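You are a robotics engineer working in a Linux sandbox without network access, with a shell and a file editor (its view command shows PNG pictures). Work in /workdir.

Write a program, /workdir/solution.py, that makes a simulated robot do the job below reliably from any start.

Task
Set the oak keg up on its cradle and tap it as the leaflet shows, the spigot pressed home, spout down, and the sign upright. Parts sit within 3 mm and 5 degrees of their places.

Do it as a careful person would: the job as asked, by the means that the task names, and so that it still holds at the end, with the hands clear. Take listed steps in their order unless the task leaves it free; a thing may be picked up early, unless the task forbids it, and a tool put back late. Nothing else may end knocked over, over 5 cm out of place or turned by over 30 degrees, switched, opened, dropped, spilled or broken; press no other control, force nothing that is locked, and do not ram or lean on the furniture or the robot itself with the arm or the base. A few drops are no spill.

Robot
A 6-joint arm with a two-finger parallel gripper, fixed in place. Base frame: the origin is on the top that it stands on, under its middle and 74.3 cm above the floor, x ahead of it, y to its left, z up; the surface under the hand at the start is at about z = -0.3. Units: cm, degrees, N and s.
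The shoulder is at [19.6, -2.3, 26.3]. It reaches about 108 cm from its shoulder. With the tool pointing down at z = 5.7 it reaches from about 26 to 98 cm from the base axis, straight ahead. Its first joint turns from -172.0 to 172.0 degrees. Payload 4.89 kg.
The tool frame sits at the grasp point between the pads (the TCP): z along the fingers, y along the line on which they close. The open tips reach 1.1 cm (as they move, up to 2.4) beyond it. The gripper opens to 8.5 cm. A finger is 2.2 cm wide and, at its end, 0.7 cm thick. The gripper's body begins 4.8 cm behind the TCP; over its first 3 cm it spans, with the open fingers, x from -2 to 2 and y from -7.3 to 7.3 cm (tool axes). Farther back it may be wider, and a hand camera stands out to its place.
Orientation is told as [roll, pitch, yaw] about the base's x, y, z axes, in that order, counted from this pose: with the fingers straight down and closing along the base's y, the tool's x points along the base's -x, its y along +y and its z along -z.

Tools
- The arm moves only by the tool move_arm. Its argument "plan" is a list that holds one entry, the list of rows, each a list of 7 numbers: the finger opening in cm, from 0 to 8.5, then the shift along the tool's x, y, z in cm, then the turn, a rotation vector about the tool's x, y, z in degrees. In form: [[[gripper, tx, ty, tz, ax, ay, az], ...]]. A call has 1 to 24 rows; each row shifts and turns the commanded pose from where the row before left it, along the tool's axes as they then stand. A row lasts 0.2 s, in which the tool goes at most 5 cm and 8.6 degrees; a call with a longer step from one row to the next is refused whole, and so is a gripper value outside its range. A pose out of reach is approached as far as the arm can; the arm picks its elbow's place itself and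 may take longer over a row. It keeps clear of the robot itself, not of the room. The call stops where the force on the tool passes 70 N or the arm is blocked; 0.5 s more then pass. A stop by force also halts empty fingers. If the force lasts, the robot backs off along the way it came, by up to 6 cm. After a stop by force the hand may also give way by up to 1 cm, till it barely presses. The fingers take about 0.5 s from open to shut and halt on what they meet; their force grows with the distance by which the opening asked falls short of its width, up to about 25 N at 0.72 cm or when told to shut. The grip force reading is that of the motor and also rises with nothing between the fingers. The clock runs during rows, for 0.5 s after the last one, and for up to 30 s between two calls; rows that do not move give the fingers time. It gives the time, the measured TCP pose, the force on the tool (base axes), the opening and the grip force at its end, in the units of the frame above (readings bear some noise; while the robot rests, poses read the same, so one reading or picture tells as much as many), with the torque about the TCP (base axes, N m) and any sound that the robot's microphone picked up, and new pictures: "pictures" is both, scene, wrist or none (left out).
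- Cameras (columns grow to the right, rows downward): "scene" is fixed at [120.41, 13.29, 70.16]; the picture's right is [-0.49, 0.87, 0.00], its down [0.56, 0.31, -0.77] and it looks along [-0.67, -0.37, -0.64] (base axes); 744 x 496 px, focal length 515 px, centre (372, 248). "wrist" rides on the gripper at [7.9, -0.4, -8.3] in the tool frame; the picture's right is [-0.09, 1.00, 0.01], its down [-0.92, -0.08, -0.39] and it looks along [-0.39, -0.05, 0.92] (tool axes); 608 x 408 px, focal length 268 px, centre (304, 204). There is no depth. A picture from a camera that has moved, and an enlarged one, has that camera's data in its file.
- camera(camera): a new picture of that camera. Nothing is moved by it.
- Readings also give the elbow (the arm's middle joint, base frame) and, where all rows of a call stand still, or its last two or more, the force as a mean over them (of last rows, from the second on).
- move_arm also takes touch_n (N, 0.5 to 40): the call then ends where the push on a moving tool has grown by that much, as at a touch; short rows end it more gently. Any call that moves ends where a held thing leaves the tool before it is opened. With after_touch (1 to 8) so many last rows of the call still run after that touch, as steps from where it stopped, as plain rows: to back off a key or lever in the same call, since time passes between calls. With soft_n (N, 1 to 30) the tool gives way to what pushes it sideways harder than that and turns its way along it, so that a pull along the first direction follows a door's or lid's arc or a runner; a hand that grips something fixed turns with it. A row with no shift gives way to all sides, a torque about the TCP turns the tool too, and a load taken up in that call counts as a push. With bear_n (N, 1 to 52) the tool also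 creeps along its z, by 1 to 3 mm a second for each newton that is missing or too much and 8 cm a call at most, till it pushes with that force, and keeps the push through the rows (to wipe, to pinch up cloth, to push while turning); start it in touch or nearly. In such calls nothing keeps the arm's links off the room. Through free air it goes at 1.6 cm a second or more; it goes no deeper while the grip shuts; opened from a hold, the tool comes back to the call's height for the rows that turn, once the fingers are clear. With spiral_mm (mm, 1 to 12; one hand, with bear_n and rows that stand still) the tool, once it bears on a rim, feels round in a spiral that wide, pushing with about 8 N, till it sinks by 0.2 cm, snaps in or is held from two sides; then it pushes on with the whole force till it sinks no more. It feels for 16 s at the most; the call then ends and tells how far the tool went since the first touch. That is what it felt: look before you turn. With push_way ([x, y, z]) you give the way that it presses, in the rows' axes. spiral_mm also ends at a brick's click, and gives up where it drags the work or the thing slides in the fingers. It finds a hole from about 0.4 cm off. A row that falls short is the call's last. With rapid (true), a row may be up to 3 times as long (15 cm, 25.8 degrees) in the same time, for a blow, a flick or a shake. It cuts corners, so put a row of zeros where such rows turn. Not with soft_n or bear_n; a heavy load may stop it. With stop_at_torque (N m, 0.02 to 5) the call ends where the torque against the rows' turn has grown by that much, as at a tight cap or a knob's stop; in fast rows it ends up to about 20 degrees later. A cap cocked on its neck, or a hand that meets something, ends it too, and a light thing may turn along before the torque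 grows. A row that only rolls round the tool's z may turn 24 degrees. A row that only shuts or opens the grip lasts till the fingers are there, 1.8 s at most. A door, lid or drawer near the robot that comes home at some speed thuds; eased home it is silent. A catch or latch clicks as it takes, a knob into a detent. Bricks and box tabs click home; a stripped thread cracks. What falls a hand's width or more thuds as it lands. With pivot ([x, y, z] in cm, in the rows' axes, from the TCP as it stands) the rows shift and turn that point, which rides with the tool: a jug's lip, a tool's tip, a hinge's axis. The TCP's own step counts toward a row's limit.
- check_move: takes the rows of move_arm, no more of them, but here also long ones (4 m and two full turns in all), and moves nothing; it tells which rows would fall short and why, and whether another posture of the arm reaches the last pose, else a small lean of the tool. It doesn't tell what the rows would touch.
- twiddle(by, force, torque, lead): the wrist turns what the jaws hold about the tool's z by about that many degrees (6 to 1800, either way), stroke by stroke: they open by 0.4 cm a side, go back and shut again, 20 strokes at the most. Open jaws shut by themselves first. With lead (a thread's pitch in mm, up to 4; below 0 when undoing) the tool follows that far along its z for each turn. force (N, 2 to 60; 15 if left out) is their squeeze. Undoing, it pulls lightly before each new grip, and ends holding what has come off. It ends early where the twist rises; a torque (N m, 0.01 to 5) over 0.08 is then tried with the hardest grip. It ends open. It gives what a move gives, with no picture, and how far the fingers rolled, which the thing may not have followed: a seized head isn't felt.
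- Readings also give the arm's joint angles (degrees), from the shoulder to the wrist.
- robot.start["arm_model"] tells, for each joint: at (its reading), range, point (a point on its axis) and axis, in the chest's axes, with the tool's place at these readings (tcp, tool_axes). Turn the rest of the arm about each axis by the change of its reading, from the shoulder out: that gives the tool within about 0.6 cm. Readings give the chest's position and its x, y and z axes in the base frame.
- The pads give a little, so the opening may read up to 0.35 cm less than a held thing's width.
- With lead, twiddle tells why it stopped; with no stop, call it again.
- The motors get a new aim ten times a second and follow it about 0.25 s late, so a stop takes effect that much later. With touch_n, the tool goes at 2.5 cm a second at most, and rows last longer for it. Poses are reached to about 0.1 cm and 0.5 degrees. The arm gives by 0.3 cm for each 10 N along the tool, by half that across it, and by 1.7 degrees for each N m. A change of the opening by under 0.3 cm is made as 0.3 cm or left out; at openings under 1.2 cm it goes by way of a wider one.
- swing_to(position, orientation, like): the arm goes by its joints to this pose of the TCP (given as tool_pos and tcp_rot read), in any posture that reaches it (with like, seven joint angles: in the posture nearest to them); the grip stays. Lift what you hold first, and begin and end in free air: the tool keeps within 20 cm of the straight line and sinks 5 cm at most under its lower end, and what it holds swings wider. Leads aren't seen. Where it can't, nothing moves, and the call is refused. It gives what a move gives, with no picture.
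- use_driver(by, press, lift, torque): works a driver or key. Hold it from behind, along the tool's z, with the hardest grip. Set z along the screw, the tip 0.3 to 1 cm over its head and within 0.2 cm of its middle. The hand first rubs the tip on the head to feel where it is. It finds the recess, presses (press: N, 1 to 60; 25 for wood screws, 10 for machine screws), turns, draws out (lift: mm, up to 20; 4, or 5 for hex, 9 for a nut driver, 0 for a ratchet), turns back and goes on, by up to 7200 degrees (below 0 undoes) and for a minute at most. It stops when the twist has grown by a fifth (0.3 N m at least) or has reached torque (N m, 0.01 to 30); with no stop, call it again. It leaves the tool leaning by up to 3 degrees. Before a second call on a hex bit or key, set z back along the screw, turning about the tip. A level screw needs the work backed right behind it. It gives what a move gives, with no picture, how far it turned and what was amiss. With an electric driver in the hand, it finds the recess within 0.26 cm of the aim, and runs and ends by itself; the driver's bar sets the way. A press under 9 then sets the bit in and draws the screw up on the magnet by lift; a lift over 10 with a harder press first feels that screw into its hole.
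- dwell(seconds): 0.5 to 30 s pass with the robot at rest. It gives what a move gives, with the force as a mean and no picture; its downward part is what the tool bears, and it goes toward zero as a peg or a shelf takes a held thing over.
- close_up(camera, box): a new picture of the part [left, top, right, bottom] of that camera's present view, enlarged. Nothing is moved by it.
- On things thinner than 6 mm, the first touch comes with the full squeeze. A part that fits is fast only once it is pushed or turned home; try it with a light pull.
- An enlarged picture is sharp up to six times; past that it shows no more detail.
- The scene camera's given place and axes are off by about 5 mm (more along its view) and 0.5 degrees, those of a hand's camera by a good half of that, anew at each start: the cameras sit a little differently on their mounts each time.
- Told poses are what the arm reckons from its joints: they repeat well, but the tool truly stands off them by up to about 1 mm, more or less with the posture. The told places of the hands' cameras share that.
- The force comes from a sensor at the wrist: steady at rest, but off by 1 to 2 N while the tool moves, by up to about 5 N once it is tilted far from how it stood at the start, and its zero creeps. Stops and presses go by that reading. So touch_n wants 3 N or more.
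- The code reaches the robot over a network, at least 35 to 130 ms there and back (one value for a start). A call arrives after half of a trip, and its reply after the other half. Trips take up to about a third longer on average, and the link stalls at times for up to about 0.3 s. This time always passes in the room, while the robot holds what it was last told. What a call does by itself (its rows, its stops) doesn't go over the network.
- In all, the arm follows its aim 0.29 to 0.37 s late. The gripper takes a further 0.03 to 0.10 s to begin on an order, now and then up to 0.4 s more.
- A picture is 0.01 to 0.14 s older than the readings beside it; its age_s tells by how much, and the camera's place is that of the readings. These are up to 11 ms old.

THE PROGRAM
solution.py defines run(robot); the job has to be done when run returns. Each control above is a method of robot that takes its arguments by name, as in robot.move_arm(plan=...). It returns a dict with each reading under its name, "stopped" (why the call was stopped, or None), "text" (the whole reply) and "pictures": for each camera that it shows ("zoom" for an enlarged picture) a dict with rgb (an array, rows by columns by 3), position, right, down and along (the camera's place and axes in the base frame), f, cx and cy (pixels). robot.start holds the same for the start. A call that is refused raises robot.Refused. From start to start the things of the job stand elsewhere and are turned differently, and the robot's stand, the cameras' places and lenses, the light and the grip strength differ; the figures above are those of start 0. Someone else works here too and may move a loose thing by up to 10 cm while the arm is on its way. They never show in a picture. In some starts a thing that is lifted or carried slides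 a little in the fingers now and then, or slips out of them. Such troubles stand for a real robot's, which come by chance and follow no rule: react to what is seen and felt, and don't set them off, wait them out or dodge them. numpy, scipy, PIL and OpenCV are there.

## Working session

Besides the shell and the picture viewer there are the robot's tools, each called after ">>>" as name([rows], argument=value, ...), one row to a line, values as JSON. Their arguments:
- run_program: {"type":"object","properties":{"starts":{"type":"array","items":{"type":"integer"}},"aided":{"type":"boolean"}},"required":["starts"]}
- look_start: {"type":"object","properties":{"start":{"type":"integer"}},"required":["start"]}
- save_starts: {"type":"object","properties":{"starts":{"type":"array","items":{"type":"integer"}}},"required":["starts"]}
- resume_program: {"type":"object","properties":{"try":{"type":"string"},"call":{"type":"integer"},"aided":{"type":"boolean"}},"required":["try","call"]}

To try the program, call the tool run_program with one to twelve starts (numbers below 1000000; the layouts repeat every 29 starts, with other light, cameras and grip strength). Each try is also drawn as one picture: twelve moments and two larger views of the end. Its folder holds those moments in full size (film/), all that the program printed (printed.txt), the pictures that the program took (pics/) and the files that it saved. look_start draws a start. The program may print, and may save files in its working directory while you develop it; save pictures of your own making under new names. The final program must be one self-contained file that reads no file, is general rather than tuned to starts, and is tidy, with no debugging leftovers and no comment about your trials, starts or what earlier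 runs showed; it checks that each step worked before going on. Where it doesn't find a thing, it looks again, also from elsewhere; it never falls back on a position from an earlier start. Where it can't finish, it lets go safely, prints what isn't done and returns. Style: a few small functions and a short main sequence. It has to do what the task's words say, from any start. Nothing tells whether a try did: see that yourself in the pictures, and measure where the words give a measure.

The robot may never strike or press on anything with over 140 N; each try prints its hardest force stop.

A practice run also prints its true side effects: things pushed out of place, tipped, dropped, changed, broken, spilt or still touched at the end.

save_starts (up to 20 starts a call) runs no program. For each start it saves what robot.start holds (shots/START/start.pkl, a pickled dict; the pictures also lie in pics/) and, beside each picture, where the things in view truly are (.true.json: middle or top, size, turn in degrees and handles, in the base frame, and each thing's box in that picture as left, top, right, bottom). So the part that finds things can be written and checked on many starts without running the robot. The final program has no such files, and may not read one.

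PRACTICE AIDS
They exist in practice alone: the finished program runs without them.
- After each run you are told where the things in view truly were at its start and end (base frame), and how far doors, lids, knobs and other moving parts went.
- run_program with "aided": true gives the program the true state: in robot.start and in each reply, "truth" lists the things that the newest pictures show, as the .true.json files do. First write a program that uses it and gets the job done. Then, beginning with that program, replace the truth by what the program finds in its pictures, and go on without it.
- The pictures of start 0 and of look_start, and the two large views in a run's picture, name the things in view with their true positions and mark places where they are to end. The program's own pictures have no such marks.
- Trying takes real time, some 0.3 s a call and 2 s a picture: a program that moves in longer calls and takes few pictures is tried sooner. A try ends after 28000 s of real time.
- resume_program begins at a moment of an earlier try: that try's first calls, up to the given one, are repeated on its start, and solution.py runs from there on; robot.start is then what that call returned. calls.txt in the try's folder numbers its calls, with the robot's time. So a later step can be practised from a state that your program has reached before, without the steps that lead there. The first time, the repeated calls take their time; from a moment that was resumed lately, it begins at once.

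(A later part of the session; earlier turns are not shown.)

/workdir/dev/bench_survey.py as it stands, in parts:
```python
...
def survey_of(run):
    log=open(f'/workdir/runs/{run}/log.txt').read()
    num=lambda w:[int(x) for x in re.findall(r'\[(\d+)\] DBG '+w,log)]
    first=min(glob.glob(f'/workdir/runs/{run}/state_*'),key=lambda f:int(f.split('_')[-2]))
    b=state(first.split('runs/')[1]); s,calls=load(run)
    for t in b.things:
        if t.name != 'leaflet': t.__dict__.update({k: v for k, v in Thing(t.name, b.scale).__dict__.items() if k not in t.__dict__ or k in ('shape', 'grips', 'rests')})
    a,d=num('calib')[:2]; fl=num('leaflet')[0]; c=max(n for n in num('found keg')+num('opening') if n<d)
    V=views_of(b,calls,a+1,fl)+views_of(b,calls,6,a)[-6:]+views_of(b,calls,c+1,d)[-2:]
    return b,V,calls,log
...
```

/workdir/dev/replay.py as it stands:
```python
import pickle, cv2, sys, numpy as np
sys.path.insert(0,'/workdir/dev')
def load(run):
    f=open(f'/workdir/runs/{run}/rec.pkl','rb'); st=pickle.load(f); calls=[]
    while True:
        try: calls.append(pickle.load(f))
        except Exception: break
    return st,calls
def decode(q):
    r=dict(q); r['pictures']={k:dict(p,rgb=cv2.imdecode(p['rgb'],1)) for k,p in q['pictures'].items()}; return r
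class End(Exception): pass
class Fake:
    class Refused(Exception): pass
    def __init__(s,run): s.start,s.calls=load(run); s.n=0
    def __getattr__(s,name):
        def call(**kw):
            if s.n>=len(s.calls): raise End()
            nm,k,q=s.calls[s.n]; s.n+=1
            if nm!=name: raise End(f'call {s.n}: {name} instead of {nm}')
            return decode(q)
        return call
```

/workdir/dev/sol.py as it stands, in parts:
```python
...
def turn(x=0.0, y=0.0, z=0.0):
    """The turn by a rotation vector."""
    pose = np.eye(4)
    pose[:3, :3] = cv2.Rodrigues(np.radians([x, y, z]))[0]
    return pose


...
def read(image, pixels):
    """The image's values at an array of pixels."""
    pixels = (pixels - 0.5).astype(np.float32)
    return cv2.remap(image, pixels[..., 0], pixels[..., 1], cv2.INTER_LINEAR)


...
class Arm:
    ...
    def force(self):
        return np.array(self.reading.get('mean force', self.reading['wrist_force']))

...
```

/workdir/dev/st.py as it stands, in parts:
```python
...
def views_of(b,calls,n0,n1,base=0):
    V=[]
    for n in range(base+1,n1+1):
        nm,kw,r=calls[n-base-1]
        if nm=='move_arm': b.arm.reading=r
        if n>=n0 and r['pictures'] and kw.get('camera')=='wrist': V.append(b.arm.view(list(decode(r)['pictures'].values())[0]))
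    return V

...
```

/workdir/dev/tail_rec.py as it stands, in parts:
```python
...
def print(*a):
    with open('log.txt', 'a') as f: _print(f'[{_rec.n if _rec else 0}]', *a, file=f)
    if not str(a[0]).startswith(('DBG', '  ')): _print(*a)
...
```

View /workdir/tmp/a.png

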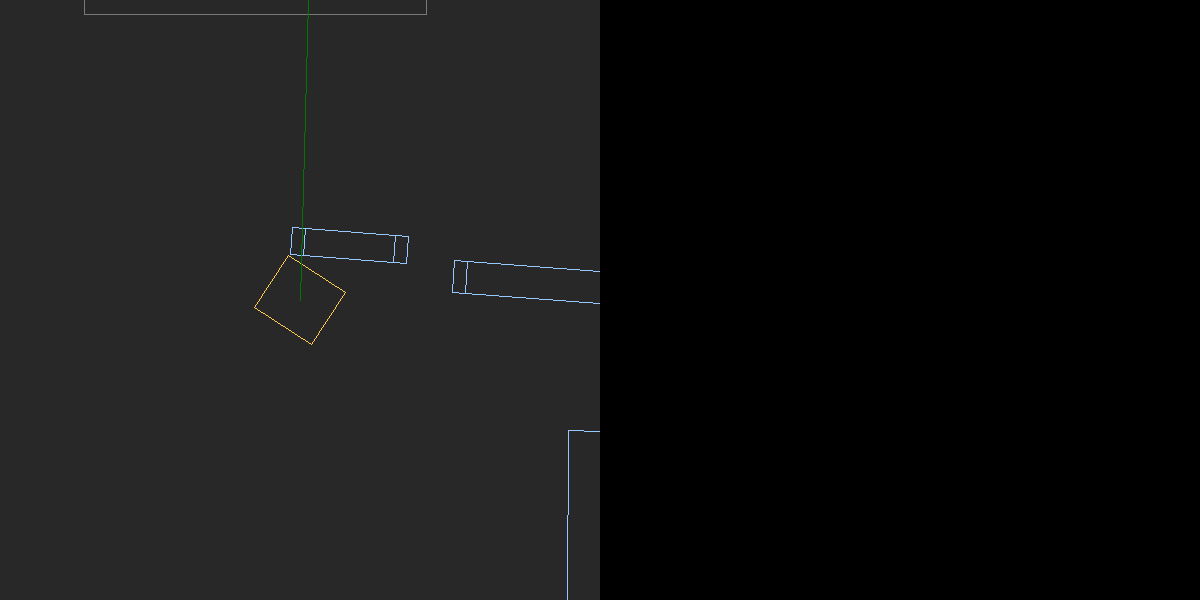

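```bash
cd /workdir && cat > dev/steps.py <<'E'
import re,glob,sys
for f in sorted(glob.glob(f'/workdir/runs/{sys.argv[2]}*/log.txt')):
    cur=None; out=[]
    def flush():
        global out
        if out: print(f.split('/')[-2][1:].replace('_start','.'),*out[:int(sys.argv[3])],'..',out[-1])
        out=[]
    for l in open(f):
        if '====' in l: flush(); cur=l.split()[3]
        if 'DBG step' in l and cur==sys.argv[1]:
            p,F=[list(map(float,x.split())) for x in re.findall(r'\[([-\d. ]+)\]',l)[1:3]]
            if cur=='spigot': p=[p[0],p[2],-p[1]]; F=[F[0],F[2],-F[1]]
            if F[2]>0.9: out.append(f'{p[2]:.2f}:{F[2]:.1f}/{(F[0]**2+F[1]**2)**.5:.1f}'+'J'*('JAM' in l))
    flush()
E
./P dev/steps.py peg "03[05-9]" 6; echo; ./P dev/steps.py bung "03[6-9]" 4; echo;  ./P dev/steps.py handle "03[05-9]" 7
```

```text
30.14 1.36:4.6/0.4 1.08:3.2/0.1 0.94:4.8/0.5 0.79:5.2/0.5 0.61:5.5/0.9 0.42:6.2/1.4 .. -0.28:25.6/4.2
30.3 1.29:2.1/0.2 1.19:2.5/0.3 1.07:4.4/0.2 0.93:6.4/0.6 0.72:6.9/0.6 0.52:7.7/1.2 .. -0.05:26.8/5.5
35.12 1.44:3.0/0.5J 1.44:2.7/0.5J 1.44:2.7/0.2J 1.43:2.5/1.9 1.26:3.5/1.5 1.18:6.7/2.2 .. -0.30:28.9/5.7
35.15 1.42:4.2/0.7 1.39:8.8/1.9 1.06:4.4/1.3 0.94:6.6/1.8 0.79:7.1/1.5 0.52:6.9/1.1 .. -0.05:27.2/4.2
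35.6 1.44:2.1/0.8J 1.26:2.2/0.4 1.08:4.0/0.4 0.93:5.1/0.5 0.82:5.8/0.8 0.65:6.8/0.9 .. -0.19:27.8/3.2
36.11 1.41:2.3/0.4 1.17:2.7/0.6 1.01:3.2/0.1 0.93:5.4/0.4 0.73:5.5/0.7 0.60:6.3/1.0 .. -0.19:28.4/3.3
36.4 1.35:2.3/0.5 1.17:2.8/1.0 1.06:4.8/0.7 0.90:6.0/0.8 0.77:7.0/0.5 0.65:7.9/0.7 .. -0.38:28.4/2.5
36.5 1.35:3.0/0.4 1.34:5.6/0.3 1.09:5.6/0.0 1.02:6.6/1.3 0.90:9.4/1.3 0.73:10.5/1.0 .. -0.28:26.1/2.1
36.7 1.34:2.4/0.2 1.15:3.7/0.4 0.98:5.1/0.9 0.90:6.1/1.4 0.73:7.8/1.9 0.51:9.3/1.9 .. 0.04:25.3/5.7
36.8 1.30:1.0/0.2 1.21:3.7/0.4 1.08:4.3/1.2 0.88:7.2/0.5 0.79:9.0/0.9 0.67:10.4/1.3 .. -0.45:17.5/3.3
37.10 1.30:1.9/0.4 1.15:2.3/0.6 1.03:4.5/0.5 0.93:6.8/1.8 0.73:6.8/0.3 0.57:8.9/1.7 .. -0.15:28.1/6.1
37.13 1.54:1.2/1.2 1.40:3.1/0.7J 1.39:2.8/1.5J 1.39:2.9/0.2J 1.40:2.5/1.6J 1.40:2.5/1.1J .. 1.39:1.6/1.1J
37.13 1.41:3.0/1.4J 1.39:3.1/0.9J 1.39:3.4/0.4J 1.37:2.6/2.3J 1.37:3.1/0.9J 1.36:3.0/1.2J .. 1.36:3.0/1.2J
37.13 1.35:3.7/1.5J 1.35:2.8/0.3J 1.35:3.3/1.0J 1.33:2.8/1.5 1.15:3.8/1.3 1.13:7.6/2.2 .. -0.40:25.4/5.1
37.16 1.64:1.4/0.9J 1.62:1.8/1.5J 1.34:3.3/0.7 1.15:5.1/0.2 1.12:6.9/0.9 0.91:7.5/1.3 .. -0.14:25.9/4.2
37.17 1.44:1.2/0.3 1.40:4.1/0.6J 1.28:3.1/0.4 1.19:5.5/0.6 1.06:6.2/0.4 0.96:7.7/0.9 .. -0.20:27.5/4.2
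37.18 1.39:3.9/1.0 1.10:3.7/0.8 0.94:4.8/1.1 0.83:5.8/1.5 0.59:5.8/1.3 0.39:6.3/2.0 .. -0.00:25.5/4.9
37.19 1.32:2.7/0.2 1.13:3.5/0.4 1.02:6.3/0.5 0.84:8.5/1.2 0.68:8.5/1.7 0.53:10.0/2.3 .. -0.12:27.8/4.5

36.10 0.74:2.3/0.8 0.59:4.0/0.7 0.54:7.0/2.0 0.43:8.6/1.2 .. -0.02:33.4/7.4
36.11 0.78:1.5/0.4 0.63:2.7/0.6 0.53:5.3/1.1 0.40:5.8/0.8 .. -0.30:30.9/2.5
36.4 0.72:2.9/0.2 0.55:6.9/2.7 0.44:6.0/1.2 0.33:7.8/1.1 .. -0.18:32.3/7.0
36.5 0.79:2.9/0.4 0.62:3.8/0.4 0.62:6.7/0.6 0.43:7.5/0.3 .. -0.35:33.0/3.5
36.7 0.74:3.8/0.9 0.70:6.0/1.5 0.52:8.1/2.2 0.38:9.3/2.6 .. -0.25:31.0/7.2
36.8 0.71:2.3/0.4 0.62:4.5/0.2 0.53:7.6/1.2 0.37:9.2/2.2 .. -0.14:33.9/6.7
37.10 0.72:1.9/0.6 0.65:4.5/0.9 0.53:7.4/1.7 0.42:9.2/2.3 .. -0.21:30.2/5.6
37.13 0.74:5.1/2.4 0.60:6.6/1.7 0.54:9.5/2.8 0.39:9.4/1.1 .. -0.19:30.4/5.4
37.16 0.77:3.9/1.6 0.59:4.7/1.8 0.54:8.4/1.8 0.35:8.7/1.6 .. -0.26:34.3/0.9
37.17 0.68:1.7/0.5 0.64:5.2/1.3 0.41:5.3/1.7 0.29:7.5/2.3 .. -0.21:33.0/6.8
37.18 0.75:1.6/0.3 0.64:3.9/0.5 0.59:6.9/1.4 0.40:9.1/1.2 .. -0.33:33.4/6.6
37.19 0.71:2.7/0.5 0.59:4.7/0.5 0.46:6.2/0.9 0.42:8.1/0.3 .. -0.26:31.0/6.3

30.14 0.20:2.5/0.2 .. 0.20:2.5/0.2
30.3 0.04:2.9/1.3 .. 0.04:2.9/1.3
35.11 0.03:3.7/0.4 .. 0.03:3.7/0.4
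35.12 0.17:2.9/0.4 .. 0.17:2.9/0.4
35.15 0.00:2.7/0.4 .. 0.00:2.7/0.4
35.6 0.08:3.8/0.5 .. 0.08:3.8/0.5
36.10 -0.00:2.3/0.4 .. -0.00:2.3/0.4
36.11 0.11:1.1/0.7 0.02:4.0/0.7 .. 0.02:4.0/0.7
36.4 1.69:3.6/0.6J 1.65:2.5/0.5J 0.19:1.6/0.5 .. 0.19:1.6/0.5
36.5 0.13:2.2/0.5 .. 0.13:2.2/0.5
36.7 0.05:1.6/0.1 .. 0.05:1.6/0.1
36.8 0.12:3.2/0.8 .. 0.12:3.2/0.8
37.10 1.49:2.9/0.8J 0.05:2.3/0.2 .. 0.05:2.3/0.2
37.13 1.22:1.0/1.4 0.99:1.1/1.7 0.06:3.7/0.7 .. 0.06:3.7/0.7
37.16 1.71:2.8/0.7J 1.71:2.8/0.3J 1.70:3.1/0.5J 1.70:2.2/0.7J 1.70:2.7/0.5J 1.63:1.5/0.1J .. 1.63:1.5/0.1J
37.16 1.42:2.8/0.5J 0.05:2.6/1.4 .. 0.05:2.6/1.4
37.17 0.10:2.1/0.4 .. 0.10:2.1/0.4
37.18 0.01:3.6/0.7 .. 0.01:3.6/0.7
37.19 1.48:1.7/1.1J 0.03:2.6/1.1 .. 0.03:2.6/1.1
```

```bash
cd /workdir && cat > tmp/q10.py <<'E'
from st import *
import re
for run in sys.argv[1:]:
    log=open(f'/workdir/runs/{run}/log.txt').read(); n=int(re.findall(r'\[(\d+)\] +SOUND heard: snap',log)[0]); s,calls=load(run); print(run)
    for k in range(n-7,n+3):
        nm,kw,r=calls[k]
        if nm!='move_arm': continue
        T={t['name'].split()[-1]:t for t in r['truth']}; K,S=T['keg'],T['spigot']
        if k==n-7: K0=K; print(K) if run==sys.argv[1] else 0
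        R=turn(z=K0['yaw'])[:3,:3]
        print(k+1,'keg',np.subtract(K['centre'],K0['centre'])@R,K['tilt'],'spig-keg',np.subtract(S['centre'],K['centre'])@R,S['tilt'],'F',np.array(r.get('mean force',r['wrist_force']))@R,r.get('heard',''))
E
./P tmp/q10.py 037_start19 036_start7 037_start16
```

```text
037_start19
{'name': 'small oak keg', 'centre': [48.0, -34.8, 11.2], 'size': [11.1, 13.6, 15.5], 'yaw': 176.0, 'tilt': 90, 'foot_top_z': [4.3, 18.0]}
385 keg [0. 0. 0.] 90 spig-keg [-0.08 -8.93 -4.3 ] 90 F [-0.28 -0.69 -0.11] 
386 keg [0. 0. 0.] 90 spig-keg [ 0.01 -8.72 -4.3 ] 90 F [-0.96 -0.24 -0.34] 
387 keg [0. 0. 0.] 90 spig-keg [-0.01 -8.52 -4.4 ] 90 F [-0.96 -2.61  0.  ] 
388 keg [-0.01  0.2   0.  ] 91 spig-keg [-0.01 -8.52 -4.4 ] 90 F [-0.8  -3.14 -0.12] 
389 keg [-0.02  0.3   0.  ] 91 spig-keg [-0.01 -8.52 -4.4 ] 90 F [ 0.61 -4.3   2.09] 
390 keg [-0.03  0.5   0.  ] 91 spig-keg [-0.01 -8.42 -4.4 ] 90 F [-0.03 -4.42  1.6 ] 
391 keg [-0.04  0.6   0.  ] 92 spig-keg [-0.02 -8.32 -4.5 ] 91 F [ 0.21 -4.84  1.75] snap
392 keg [ 0.01 -0.1   0.  ] 91 spig-keg [-0.01 -8.42 -4.3 ] 91 F [-0.77  2.84  0.76] 
393 keg [ 0.01 -0.2   0.  ] 91 spig-keg [-0.01 -8.42 -4.3 ] 91 F [-1.38  2.62  0.53] 
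394 keg [ 0.01 -0.2   0.  ] 90 spig-keg [-0.01 -8.42 -4.3 ] 90 F [-1.2   0.72  0.18] 
036_start7
397 keg [0. 0. 0.] 90 spig-keg [-0.04 -8.74 -4.3 ] 91 F [-0.43  0.05 -0.06] 
398 keg [0. 0. 0.] 90 spig-keg [-0.06 -8.54 -4.3 ] 91 F [-0.25 -0.27 -0.65] 
399 keg [-0.01  0.1   0.  ] 90 spig-keg [ 0.04 -8.53 -4.3 ] 91 F [-0.52 -2.28 -0.27] 
400 keg [0.08 0.21 0.  ] 91 spig-keg [-0.06 -8.44 -4.3 ] 91 F [-0.46 -2.2  -0.18] 
401 keg [0.07 0.31 0.  ] 91 spig-keg [-0.17 -8.35 -4.3 ] 91 F [-0.34 -3.1  -1.24] 
402 keg [0.05 0.61 0.  ] 91 spig-keg [-0.06 -8.44 -4.3 ] 91 F [-0.37 -2.6  -1.18] 
403 keg [0.04 0.71 0.1 ] 91 spig-keg [-0.07 -8.34 -4.4 ] 91 F [ 1.08 -2.99 -1.01] snap
404 keg [0. 0. 0.] 91 spig-keg [ 0.03 -8.43 -4.3 ] 91 F [-0.25  2.62 -0.77] 
405 keg [ 0.02 -0.2   0.  ] 90 spig-keg [-0.06 -8.44 -4.3 ] 90 F [ 0.39  1.88 -1.93] 
406 keg [ 0.02 -0.2   0.  ] 90 spig-keg [-0.07 -8.34 -4.3 ] 90 F [ 0.16  0.6  -0.44] 
037_start16
393 keg [0. 0. 0.] 90 spig-keg [-0.1  -9.55 -4.3 ] 90 F [-0.35  0.02 -0.48] 
394 keg [0. 0. 0.] 90 spig-keg [-0.16 -9.33 -4.3 ] 90 F [-0.06 -0.77  0.43] 
395 keg [0. 0. 0.] 90 spig-keg [-0.09 -9.12 -4.3 ] 90 F [-0.05 -1.    0.11] 
396 keg [0. 0. 0.] 90 spig-keg [-0.09 -8.98 -4.3 ] 90 F [ 0.03 -0.79 -0.2 ] 
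397 keg [0. 0. 0.] 90 spig-keg [-0.15 -8.63 -4.3 ] 90 F [ 0.06 -0.45  0.12] 
398 keg [0. 0. 0.] 90 spig-keg [-0.15 -8.63 -4.4 ] 90 F [-0.52 -3.02  0.39] 
399 keg [-0.07  0.21  0.  ] 90 spig-keg [-0.08 -8.56 -4.3 ] 90 F [ 0.4  -2.45 -0.51] snap
400 keg [-0.07 -0.07  0.  ] 90 spig-keg [-0.01 -8.49 -4.3 ] 90 F [-0.17  0.12 -0.53] 
401 keg [-0.07 -0.07  0.  ] 90 spig-keg [-0.01 -8.49 -4.3 ] 90 F [-0.37 -0.47 -0.31] 
402 keg [-0.07 -0.07  0.  ] 90 spig-keg [-0.01 -8.49 -4.3 ] 90 F [ 0.34 -0.5  -0.4 ] 
```

```bash
cd /workdir && ./P dev/steps.py spigot "03[05-9]" 6 | grep J; W=150 ./L 037_start16 | awk -F'[][]' '$2>=425 && $2<=446' ; W=150 ./L 037_start16 | awk -F'[][]' '$2>=465 && $2<=506' | grep -v "register\|neigh"
```

```text
36.10 1.71:1.0/0.2 1.53:2.2/0.5J 1.52:1.2/0.4 0.10:1.5/0.9 -0.13:1.5/0.5 .. -0.13:1.5/0.5
36.5 1.41:3.1/1.3J 0.04:3.1/0.5 -0.11:3.7/0.8 -0.28:4.2/0.6 .. -0.28:4.2/0.6
37.10 1.54:1.4/0.8J 1.54:1.2/0.7 0.14:1.8/0.6 -0.02:2.8/0.7 -0.22:4.8/0.9 .. -0.22:4.8/0.9
37.13 1.36:2.7/0.6J 1.34:2.3/0.3J 1.38:1.2/0.2 1.20:3.3/0.7J 1.14:1.5/0.2J -0.21:3.4/1.7 .. -0.78:5.1/1.5
37.16 1.49:2.1/0.5J 0.15:1.9/0.8 -0.12:1.4/0.5 .. -0.12:1.4/0.5
37.19 1.34:2.1/0.7J -0.05:2.6/0.1 -0.23:3.1/0.3 -0.38:4.2/2.6 -0.59:4.4/1.7 -0.82:4.8/2.0 .. -0.82:4.8/2.0
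[425] hold [0.05 -0. 0. 0.47 -0.16 0.12] 0.82 0.78 0.85
[432] hold [0. -0.01 0.03 -0.12 -0.18 -0.22] 0.81 0.79 0.82
[432] base [0.07 -0.1 0.04 -0. 0. 0.01] 0.45
[433] over [-0.04 0.03 2.38 -0.04 -0.17 0.22] [-0.2 0. 0.7]
[435] hold [0.02 -0.01 -0.06 -0.94 0.32 0.2] 0.72 0.79 0.77
[435] base [0. 0.06 -0.02 0. 0. 0.] 0.13
[437] over [-0. -0.03 2.05 0.12 -0.15 -0.08] [0. 0.5 -0.5]
[438] step [-0. -0.05 1.82] [-0.1 0.1 0.1] 
[439] step [-0. -0.05 1.71] [-0.5 -0.5 2.8] JAM
[440] step [0. -0.04 1.71] [-0.3 0.1 2.8] JAM
[441] step [-0.14 0. 1.7] [-0.1 0.5 3.1] JAM
[442] step [0.12 -0.03 1.7] [-0.1 0.7 2.2] JAM
[443] step [0.17 0.04 1.7] [-0.2 0.5 2.7] JAM
[444] step [0.08 0.11 1.63] [-0. -0.1 1.5] JAM
[445] the handle did not go in
[466] seen handle [-0.1 -0.07 -0.04 0.56 0.08 0.08] 0.89
[466] inspected handle [-0.1 -0.1 -0.12 0.46 0.01 -0.01]
[475] seen spigot [-0.04 0.1 0. -0.11 -0.07 -0.1] 0.89
[475] ==== handle [-7.17 26.17 0.22]
[480] before handle [0.1 0.04 -0. 0.19 0.03 0.04] 0.77 lean 10 cost 24 0
[482] grip 3.19 3.21 [-0.21 0.18 0.11] None
[488] hold [0.04 -0.02 0.02 0.47 -0.62 0.02] 0.8 0.85 0.82
[495] hold [0. -0.05 0. -0.17 -0.1 -0.08] 0.79 0.79 0.81
[495] base [0.07 -0.05 0.04 -0. 0.01 -0.01] 0.66
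[496] over [0.05 -0.02 2.45 -0.22 -0.17 -0.16] [-0.5 0.4 0.]
[498] hold [0.03 0.03 0.01 -0.21 0.19 0.02] 0.82 0.8 0.81
[498] base [0.06 -0.07 0.05 -0. 0.01 -0.02] 0.59
[500] over [0.07 0.02 2.01 -0.03 -0.28 -0.08] [-0.7 0.4 0.4]
[501] step [0.08 0.02 1.83] [-0.1 -0. 0.6] 
[502] step [0.09 0.05 1.61] [-0.5 -0.5 0.5] 
[503] step [0.08 0.03 1.42] [-0.5 -0.1 2.8] JAM
[504] step [0.03 -0.01 1.41] [-0.4 -0.3 0.7] 
[505] step [0.02 -0.02 1.2] [-0.3 -0.3 0.5] 
[506] step [0.01 -0.03 0.99] [-0.1 -0.2 0.4] 
```

```bash
cd /workdir && wc -l src/* && cat src/80_handling.py
```

```text
   234 src/10_geometry.py
   167 src/20_kit.py
   147 src/30_arm_model.py
   295 src/40_vision.py
    95 src/50_arm.py
   156 src/60_bench.py
   364 src/70_finding.py
   165 src/75_planning.py
   249 src/80_handling.py
   106 src/90_main.py
  1978 total
# ---------------------------------------------------------------- handling things

def notice_moved(bench, view, thing):
    """Mark the loose things round a thing that the view should show and doesn't."""
    for other in bench.loose():
        screen = bench.bodies(other)
        if 0 < norm(other.middle - thing.middle) < 22 and view.sees(other.body.corners, screen).mean() > 0.7:
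            other.known = fit_pose(other.shape, [view], other.pose, RESTING, 0.3, screen)[1] > 0.3 / max(thing.tries, 1) ** 0.5
            print('DBG   neighbour', other.name, round(fit_pose(other.shape, [view], other.pose, RESTING, 0.3, screen)[1], 2))
            if not other.known:
                raise Trouble(f'the {other.name} is not where it was')


def grasp(bench, thing, hold, take):
    """Shut the fingers on a thing, after a last look at it from close by."""
    arm, planned = bench.arm, thing.pose
    arm.opening = take.opening
    if not bench.approach(take.posture, take.away, take.tool, take.hover):
        raise Trouble(f'there is no way to the {thing.name}')
    notice_moved(bench, arm.look(), thing)
    pose, agreed = refit(thing.shape, [arm.look(thing.body.corners)], planned, UNMOVED, bench.bodies(thing))
    print('DBG before', thing.name, offset(planned, pose).round(2), round(agreed, 2), 'lean', round(180 - tilt(take.tool)), 'cost', round(hold.cost), round(take.cost))
    if agreed < DOUBTFUL or norm(apply(pose - planned, thing.shape.corners), axis=1).max() > 0.5:
        thing.pose, thing.known = pose if agreed > SURE else planned, False
        raise Trouble(f'the {thing.name} is not where it was')
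    tool = pose @ inv(planned) @ take.tool
    touched = arm.slide_to(tool, 0.5, touch_n=5)
    if not touched or norm((tool - arm.tool)[:3, 3]) < 0.25:
        arm.set_opening(0)
    print('DBG grip', arm.width, round(hold.grip.width, 2), arm.force, touched)
    if abs(arm.width - hold.grip.width) > 0.35:
        arm.set_opening(take.opening)
        arm.slide_to(take.away, 1.5)
        thing.known = False
        raise Trouble(f'the fingers did not get the {thing.name}')
    held = inv(arm.tool) @ tool @ hold.pose
    bench.held, bench.hold, bench.held_width = thing, shift(y=-(held @ hold.grip.frame)[1, 3]) @ held, arm.width


def measure_hold(bench, view):
    """Correct how the thing sits in the hand, by the hand camera's view and one from the scene camera;
    tell whether they show it there."""
    thing, tool, screen = bench.held, bench.arm.tool, bench.bodies()
    guess, pads = tool @ bench.hold, tool @ shift(z=tip_reach(bench.arm.width) - 0.7)
    from_afar = bench.arm.look(apply(guess, thing.shape.corners), 'scene')
    from_afar.doubt = bench.scene_doubt
    near = fit_pose(thing.shape, [view, from_afar], guess, IN_HAND, 0.35, screen, pads)
    far = refit(thing.shape, [view, from_afar], guess, IN_HAND, screen, pads)
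    before, *afters = (agreement(thing.shape, [view], [one], screen) for one in (guess, near[0], far[0]))
    (pose, both), after = max(zip((near, far), afters), key=lambda fit: fit[1])
    print('DBG hold', (offset(guess, pose)).round(2), round(before, 2), round(both, 2), round(after, 2))
    if (pose - guess)[2, 3] > 0.15 and after < before + 0.08:       # nothing slides upward by itself
        return before > DOUBTFUL
    if max(both, after) > DOUBTFUL:
        bench.hold = inv(tool) @ pose
    return max(both, after) > DOUBTFUL


def let_down(bench):
    """Lower the held thing onto whatever is under it, let go and draw back."""
    arm = bench.arm
    arm.slide_to(shift(z=bench.level - arm.aim[2, 3]) @ arm.aim, 0.3, touch_n=4)
    arm.set_opening(arm.width + 1.5)
    bench.lose_held()
    arm.slide_to(arm.aim @ shift(z=-5), 0.5, touch_n=6)


def work_loose(bench):
    """Begin to lift a thing with a round shank, and twist it to and fro for as long as it sticks."""
    arm, pivot = bench.arm, shift(*bench.held.middle)
    zero = arm.feel()
    for _ in range(8):
        if all((zero - arm.feel(0.22 * UP))[2] < 7 for _ in range(2)):
            return
        print('DBG stuck', arm.force - zero)
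        arm.follow([pivot @ turn(z=25 * np.sin(a)) @ inv(pivot) @ arm.aim for a in np.linspace(0, 2 * np.pi, 22)])
        bench.check_hold()


def lift(bench):
    arm, thing = bench.arm, bench.held
    if thing.name in ('handle', 'peg'):
        work_loose(bench)
    arm.follow([roll @ arm.aim for roll in righting(thing)])
    arm.slide_to(shift(z=1 + HOVER) @ arm.aim, 0.7)
    bench.check_hold()
    if not measure_hold(bench, arm.look(apply(arm.tool @ bench.hold, thing.shape.corners))):
        let_down(bench)
        raise Trouble(f'the {thing.name} did not sit in the hand as it should')


def carry(bench, place):
    """Bring the held thing close to a place; return the stance there, or None where there is no way."""
    there = stance_at(bench, bench.held, place, bench.hold, bench.arm.width, bench.obstacles(), -0.1)
    return there if there and bench.approach(there.posture, there.hover, there.tool, there.away) else None


def line_up(bench, place, gap):
    """See the held thing and its place in one picture, and bring it to the gap before the place; return the goal."""
    arm, thing, base = bench.arm, bench.held, place.base
    view = arm.look(np.r_[apply(arm.tool @ bench.hold, thing.shape.corners), apply(place.goal, thing.shape.corners)])
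    if not measure_hold(bench, view):
        raise Trouble(f'the {thing.name} does not sit in the hand as it should')
    screen = bench.bodies(base) + thing.shape.moved(arm.tool @ bench.hold)
    mark = place.mark.moved(scale=bench.scale) if place.mark else base.shape
    pose, agreed = fit_pose(mark, [view], base.pose, [0.06, 0.06, 0.05, 0.1, 0.1, 0.2], 0.2, screen)
    print('DBG base', offset(base.pose, pose).round(2), round(agreed, 2))
    goal = thing.likeness(pose @ place.seat, arm.tool @ bench.hold)
    if clearance(joints_for(goal @ inv(bench.hold), np.sign(arm.joints[4])), arm.width, bench.obstacles()) < -0.25:
        raise Trouble(f'the {thing.name} has slid too far in the fingers')
    tool = shift(*-(place.entry + gap) * place.way) @ goal @ inv(bench.hold)
    if not arm.slide_to(tool, 0.5, touch_n=4) and gap < 0.5:
        arm.settle_at(tool)
    bench.check_hold()
    print('DBG over', offset(goal, arm.tool @ bench.hold).round(2), arm.force)
    return goal


def missing(bench, place, goal):
    """How far the held thing has yet to go in."""
    return (goal - bench.arm.tool @ bench.hold)[:3, 3] @ place.way


def lower_in(bench, place, goal, zero):
    """Lower the thing till it touches, and feel round for the opening if that is early; tell whether it is in."""
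    arm = bench.arm
    for _ in range(2):
        if missing(bench, place, goal) > 0.12 and (zero - arm.force) @ place.way < 3:
            arm.slide_to(shift(*(missing(bench, place, goal) + 0.5) * place.way) @ arm.aim, 0.15, touch_n=4)
            print('DBG down', offset(goal, arm.tool @ bench.hold).round(2), arm.force)
    if 0.3 < missing(bench, place, goal) < place.entry + 0.35 and place.push:
        arm.follow([arm.aim] * 2, bear_n=place.push, spiral_mm=3, push_way=(place.way @ arm.aim[:3, :3]).tolist())
        print('DBG spiral', offset(goal, arm.tool @ bench.hold).round(2), arm.force)
    return missing(bench, place, goal) < 0.35 or not place.entry


def feel_in(bench, place, goal, zero):
    """Enter in small steps till the thing snaps in or bears on its seat; tell whether it is in.
    On the rim it gives way to the sideward push, or else tries the other side."""
    arm, way = bench.arm, place.way
    rim = place.entry - 0.15 if place.push > TIGHT else 0.35
    dodge, step, jams, arm.heard = [], 0.2 * way, 0, ''
    for _ in range(35):
        force = arm.feel(*dodge, step) - zero
        bench.check_hold()
        against, left = -force @ way, missing(bench, place, goal)
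        aside = force + against * way
        jammed = against > 1.3 and left > rim
        jams += jammed
        print('DBG step', offset(goal, arm.tool @ bench.hold).round(2)[:3], (force @ goal[:3, :3]).round(1), 'JAM' * int(jammed))
        if 'snap' in arm.heard or against > place.push and not jammed or left < (-1.2 if place.mark else -0.4):
            return 'snap' in arm.heard or not place.mark
        if jams > 5:
            break
        to_goal = (goal - arm.tool @ bench.hold)[:3, 3] - left * way
        dodge = [-0.2 * way, 2 * to_goal if jams == 3 else 0.07 * aside / norm(aside)] if jammed else []
        step = 0.2 * (way - KEG_DIP * UP * (place.mark is not None and left < 0))
    return False


def draw_keg_home(bench, place):
    """The push on the spigot slides the keg along its cradle: draw it back by the spigot."""
    for _ in range(2):
        back = missing(bench, place, place.base.place.goal @ place.seat) - 0.05
        if back < -0.06:
            print('DBG pull', back)
            bench.arm.feel(back * place.way + KEG_DIP * max(-back - 0.2, 0) * UP)


def insert(bench, place):
    """Set the held thing into its place, aiming anew where it does not go in."""
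    arm, enter = bench.arm, lower_in if place.base is bench.board else feel_in
    for _ in range(3 if place.base is bench.board else 1):
        zero = arm.feel()
        line_up(bench, place, 0.7)
        clear = arm.aim
        entered = enter(bench, place, line_up(bench, place, 0.3), zero)
        bench.check_hold()
        if entered:
            return
        arm.slide_to(shift(*-1.5 * place.way) @ clear, 0.5)
    for doubted in bench.loose() if place.base is bench.board else [place.base]:
        doubted.known = False
    raise Trouble(f'the {bench.held.name} did not go in')


def release(bench, there):
    """Ease the push, let go and draw back."""
    arm, thing = bench.arm, bench.held
    if norm(arm.force) > 7:
        arm.follow([arm.tool] * 2)
    for one in bench.riders(thing) + [thing]:
        one.pose = arm.tool @ bench.hold @ inv(thing.pose) @ one.pose
    bench.held = None
    arm.set_opening(there.opening)
    arm.slide_to(arm.aim @ inv(there.tool) @ there.away, 1.5)


def put(bench, places):
    """Carry the held thing to the first of the places that can be reached, set it in, and see how it sits."""
    thing, keg = bench.held, bench.named('keg')[0]
    for place in places:
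        there = carry(bench, place)
        if there:
            insert(bench, place)
            if place.mark:
                draw_keg_home(bench, place)
            release(bench, there)
            inspect(bench, thing, bench.riders(thing) if place.base is bench.board else dict.fromkeys([keg, place.base]))
            print('DBG inspected', thing.name, offset(thing.likeness(place.goal, thing.pose), thing.pose).round(2))
            return
    raise Trouble(f'there is no way to put the {thing.name} there')


def free_hand(bench):
    """Put what is still in the hand on a free spot, or else straight down."""
    if bench.held:
        with suppress(Trouble):
            put(bench, stops(bench, bench.held))
    if bench.held:
        let_down(bench)


def press_home(bench, thing):
    """Press a tight part that has stuck short of its seat with the shut fingers."""
    arm = bench.arm
    on_top = shift(z=thing.shape.corners[:, 2].max() + tip_reach(0)) @ DOWN
    there = stance_at(bench, thing, Place(thing, np.eye(4)), inv(on_top), 0, bench.obstacles(thing))
    arm.opening = 0
    if not there or not bench.travel(there.hover, there.posture):
        raise Trouble(f'there is no way to press the {thing.name}')
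    arm.slide_to(there.tool, 0.3, touch_n=4)
    arm.follow([arm.aim] * 12, bear_n=48)
    arm.slide_to(there.away, 1.0)
    inspect(bench, thing, [thing.place.base])


def move(bench, thing, places):
    """Take a thing to one of the places or one stop nearer to them; tell whether there is a grip for that."""
    plan = Planner(bench, thing).next_move(places)
    if plan:
        hold, take, place = plan
        hold.cost += 15         # a further try will differ
        grasp(bench, thing, hold, take)
        lift(bench)
        put(bench, [place])
    return bool(plan)
```

```bash
cd /workdir && cat src/75_planning.py
```

```text
# ---------------------------------------------------------------- choosing grips

@dataclass(eq=False)
class Hold:
    """A thing's pose in the tool frame, by one of its grips."""
    pose: np.ndarray
    grip: Grip
    cost: float


@dataclass
class Stance:
    """How the hand stands at a thing, where it waits open before or after, and where it holds the thing clear."""
    tool: np.ndarray
    posture: int
    opening: float
    away: np.ndarray
    hover: np.ndarray
    cost: float


@lru_cache(maxsize=None)
def holds(thing):
    """All ways to hold a thing, the best first: in the middle of the pads, by their ends, or by their corners."""
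    found = []
    for grip, lean, flip in itertools.product(thing.grips, range(-170, 181, 10), (0, 180) if thing.repeat == 360 else (0,)):
        facing = grip.frame @ turn(z=flip) @ DOWN @ turn(y=lean)
        slant = min(180 - tilt(facing), 70)
        end_on = max(30 - angle(facing[:3, :3] @ HAND_CAMERA, UP), 0)       # the camera should see the thing's foot
        for aside, depth, cost in [(0, grip.depth, 0), (0, 0.35, 20), (0, 0.15, 45), (-0.7, 0.38, 35), (0.7, 0.38, 35),
                                   (-0.9, 0.1, 70), (0.9, 0.1, 70)]:
            tool = facing @ shift(aside, 0, depth - tip_reach(grip.width))
            found.append(Hold(inv(tool), grip, grip.cost + cost + 0.3 * slant + 0.01 * slant ** 2 + 2 * end_on))
    return sorted(found, key=lambda hold: hold.cost)


@lru_cache(maxsize=None)
def only_pads_touch(thing, hold):
    hand, skin = hand_shape(round(hold.grip.width + 0.25, 1)), apply(hold.pose, thing.shape.skin)
    return hand.gap(skin, 1) > 0.05 and hand.gap(skin * [1, 0, 1] - [0, 0, 0.5], 1) > 0.05


def strain(tool, posture):
    """What it costs to be near the joints' limits; infinite beyond them."""
    free = leeway(joints_for(tool, posture))
    return 2 * np.maximum(15 - free, 0).sum() + 60 * (posture < 0) if free.min() > 0 else np.inf


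def stance(tool, posture, width, place, obstacles, least):
    """The stance for a tool pose at a place, or None where there is no room."""
    def room(pose, opening, most=3.0):
        return clearance(joints_for(pose, posture), opening, obstacles, most=most) if strain(pose, posture) < np.inf else -1

    shut = room(tool, width, 0.7)
    outs = [aside * np.cross(UP, place.way) - (place.entry + HOVER) * place.way for aside in (0, 4, -4) if shut > least]
    hover = next((shift(*out) @ tool for out in outs if room(shift(*out) @ tool, width, 0.7) > least), None)
    for spare in (2.0, 1.2, 0.7) if hover is not None else ():
        opening = min(width + spare, 8.5)
        there = min(shut, room(tool, opening, 0.7))
        for back in (-tool[:3, 2], UP, 0.6 * (UP - tool[:3, 2])) if there > least else ():
            away = shift(*5 * back) @ tool
            if all(room(pose, opening, 0.7) > min(there, 0.6) - 0.05 for pose in straight(tool, away, 1.3)):
                cost = strain(tool, posture) + 10 * (2 - spare) + 20 * (0.7 - there) + 5 * (3 - room(away, opening))
                return Stance(tool, posture, opening, away, hover, cost)
    return None


def stance_at(bench, thing, place, hold, width, obstacles, least=0.07):
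    """The best stance for a thing that is held so at a place, or None."""
    tools = thing.likenesses(place.goal) @ inv(hold)
    lowest = (tools[:, 2, :3] @ hand_shape(round(width, 1)).corners.T).min(1) + tools[:, 2, 3] - bench.level
    postures = (1, -1) if norm(place.goal[:2, 3] - SHOULDER[:2]) < 40 else (1,)
    options = itertools.product(tools[(tools[:, 2, 2] < 0.1) & (lowest > least)], postures)
    best = None
    for tool, posture in sorted(options, key=lambda option: strain(*option)):
        if strain(tool, posture) + 3 < (best.cost if best else np.inf) and not bench.bars(tool):
            found = stance(tool, posture, width, place, obstacles, least)
            best = found if found and (not best or found.cost < best.cost) else best
    return best


def righting(thing):
    """The moves that roll a fallen keg upright on the bench; the fingers cannot hold it out sideways."""
    if thing.name != 'keg' or tilt(thing.pose) < 7:
        return []
    spot = shift(*thing.middle[:2], thing.body.corners[:, 2].min())
    axis = slanted(heading(thing.pose[:3, 2]) - 90, 90)
    return [spot @ thing.resting(turn(*axis * by) @ scaled(thing.pose, 0)) @ inv(thing.pose)
            for by in np.linspace(0, tilt(thing.pose), 24)]


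def stops(bench, thing):
    """Places to put a thing down meanwhile: in its holder, or any way up on the roomiest spot near by."""
    others = bench.bodies(thing) + block((-11, 11), (-22, 10), (0, 15)).moved(bench.top)

    def merit(spot):
        reach = norm(spot[:2] - SHOULDER[:2])
        room = others.gap(spot + np.outer([0.2, 6, 12], UP), 16)
        return room - 0.06 * norm(spot - thing.middle) - 0.5 * max(abs(reach - 60) - 12, 0)

    spots = grid(np.arange(-48, 49, 3), np.arange(-18, 19, 3), [0]).reshape(-1, 3)
    spot = bench.top @ shift(*max(spots, key=lambda spot: merit(apply(bench.top, spot))))
    holder = [] if thing.home is None else [bench.spot(thing.home, 1.6, 6)]
    return holder + [bench.spot(spot @ turn(z=yaw) @ rest) for rest in thing.rests[not KINDS[thing.name].stands:]
                     for yaw in range(0, (thing.repeat or 1) if abs(rest[2, 2]) > 0.99 else 360, 90)]


class Planner:
    """Chooses how to take one thing from where it lies to a place."""

    def __init__(self, bench, thing):
        self.bench, self.thing, self.stances = bench, thing, {}
        self.obstacles = bench.obstacles(thing, *bench.riders(thing))
        self.riders = sum((rider.body for rider in bench.riders(thing)), Shape())
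        self.here, self.righting = bench.spot(thing.pose, 1), righting(thing)[::-3]

    def stance(self, place, hold):
        if (id(place), hold) not in self.stances:
            obstacles = self.obstacles + self.riders if place is self.here else self.obstacles
            found = stance_at(self.bench, self.thing, place, hold.pose, hold.grip.width, obstacles)
            far = place is self.here and norm(self.thing.middle[:2] - SHOULDER[:2]) > 85
            self.stances[id(place), hold] = found or far and self.twisted_stance(hold)
        return self.stances[id(place), hold]

    def twisted_stance(self, hold):
        """A stance at a thing that cannot be reached squarely: the closing fingers turn it on the bench."""
        thing = self.thing
        pivot = shift(*(thing.pose @ hold.grip.frame)[:3, 3])
        for twist in 15, -15, 25, -25, 35, -35:
            place = self.bench.spot(pivot @ turn(z=twist) @ inv(pivot) @ thing.pose, 1)
            found = stance_at(self.bench, thing, place, hold.pose, min(hold.grip.width + 4, 8), self.obstacles + thing.body)
            if found and self.bench.bodies(thing).gap(apply(place.goal, thing.shape.skin), 1) > 0.5:
                found.cost += 20 + 2 * abs(twist)
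                return found
        return None

    def suits(self, hold, *places):
        places = sorted(places, key=lambda place: abs(place.goal[2, 2]))        # lying things leave the fewest choices
        if not only_pads_touch(self.thing, hold) or not all(self.stance(place, hold) for place in places):
            return False
        takes = [self.stance(place, hold) for place in places if place is self.here]
        return all(clearance(joints_for(roll @ take.tool, take.posture), hold.grip.width, self.obstacles) > 0
                   for take in takes for roll in self.righting)

    def shared_hold(self, a, b):
        """The best hold that suits both places, or None."""
        best, least = None, np.inf
        for hold in holds(self.thing):
            if hold.cost + 10 < least and self.suits(hold, a, b):
                cost = hold.cost + self.stance(a, hold).cost + self.stance(b, hold).cost
                best, least = (hold, cost) if cost < least else (best, least)
        return best

    def next_move(self, places):
        """The hold, the stance to take it, and one of the places or else a stop on the way there; or None."""
        meanwhile = stops(self.bench, self.thing)
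        for _ in range(4) if self.shared_hold(self.here, self.here) else ():
            for place in places:
                hold = self.shared_hold(self.here, place)
                if hold:
                    return hold, self.stance(self.here, hold), place
            places = [stop for stop in meanwhile if any(self.shared_hold(place, stop) for place in places)]
        return None
```

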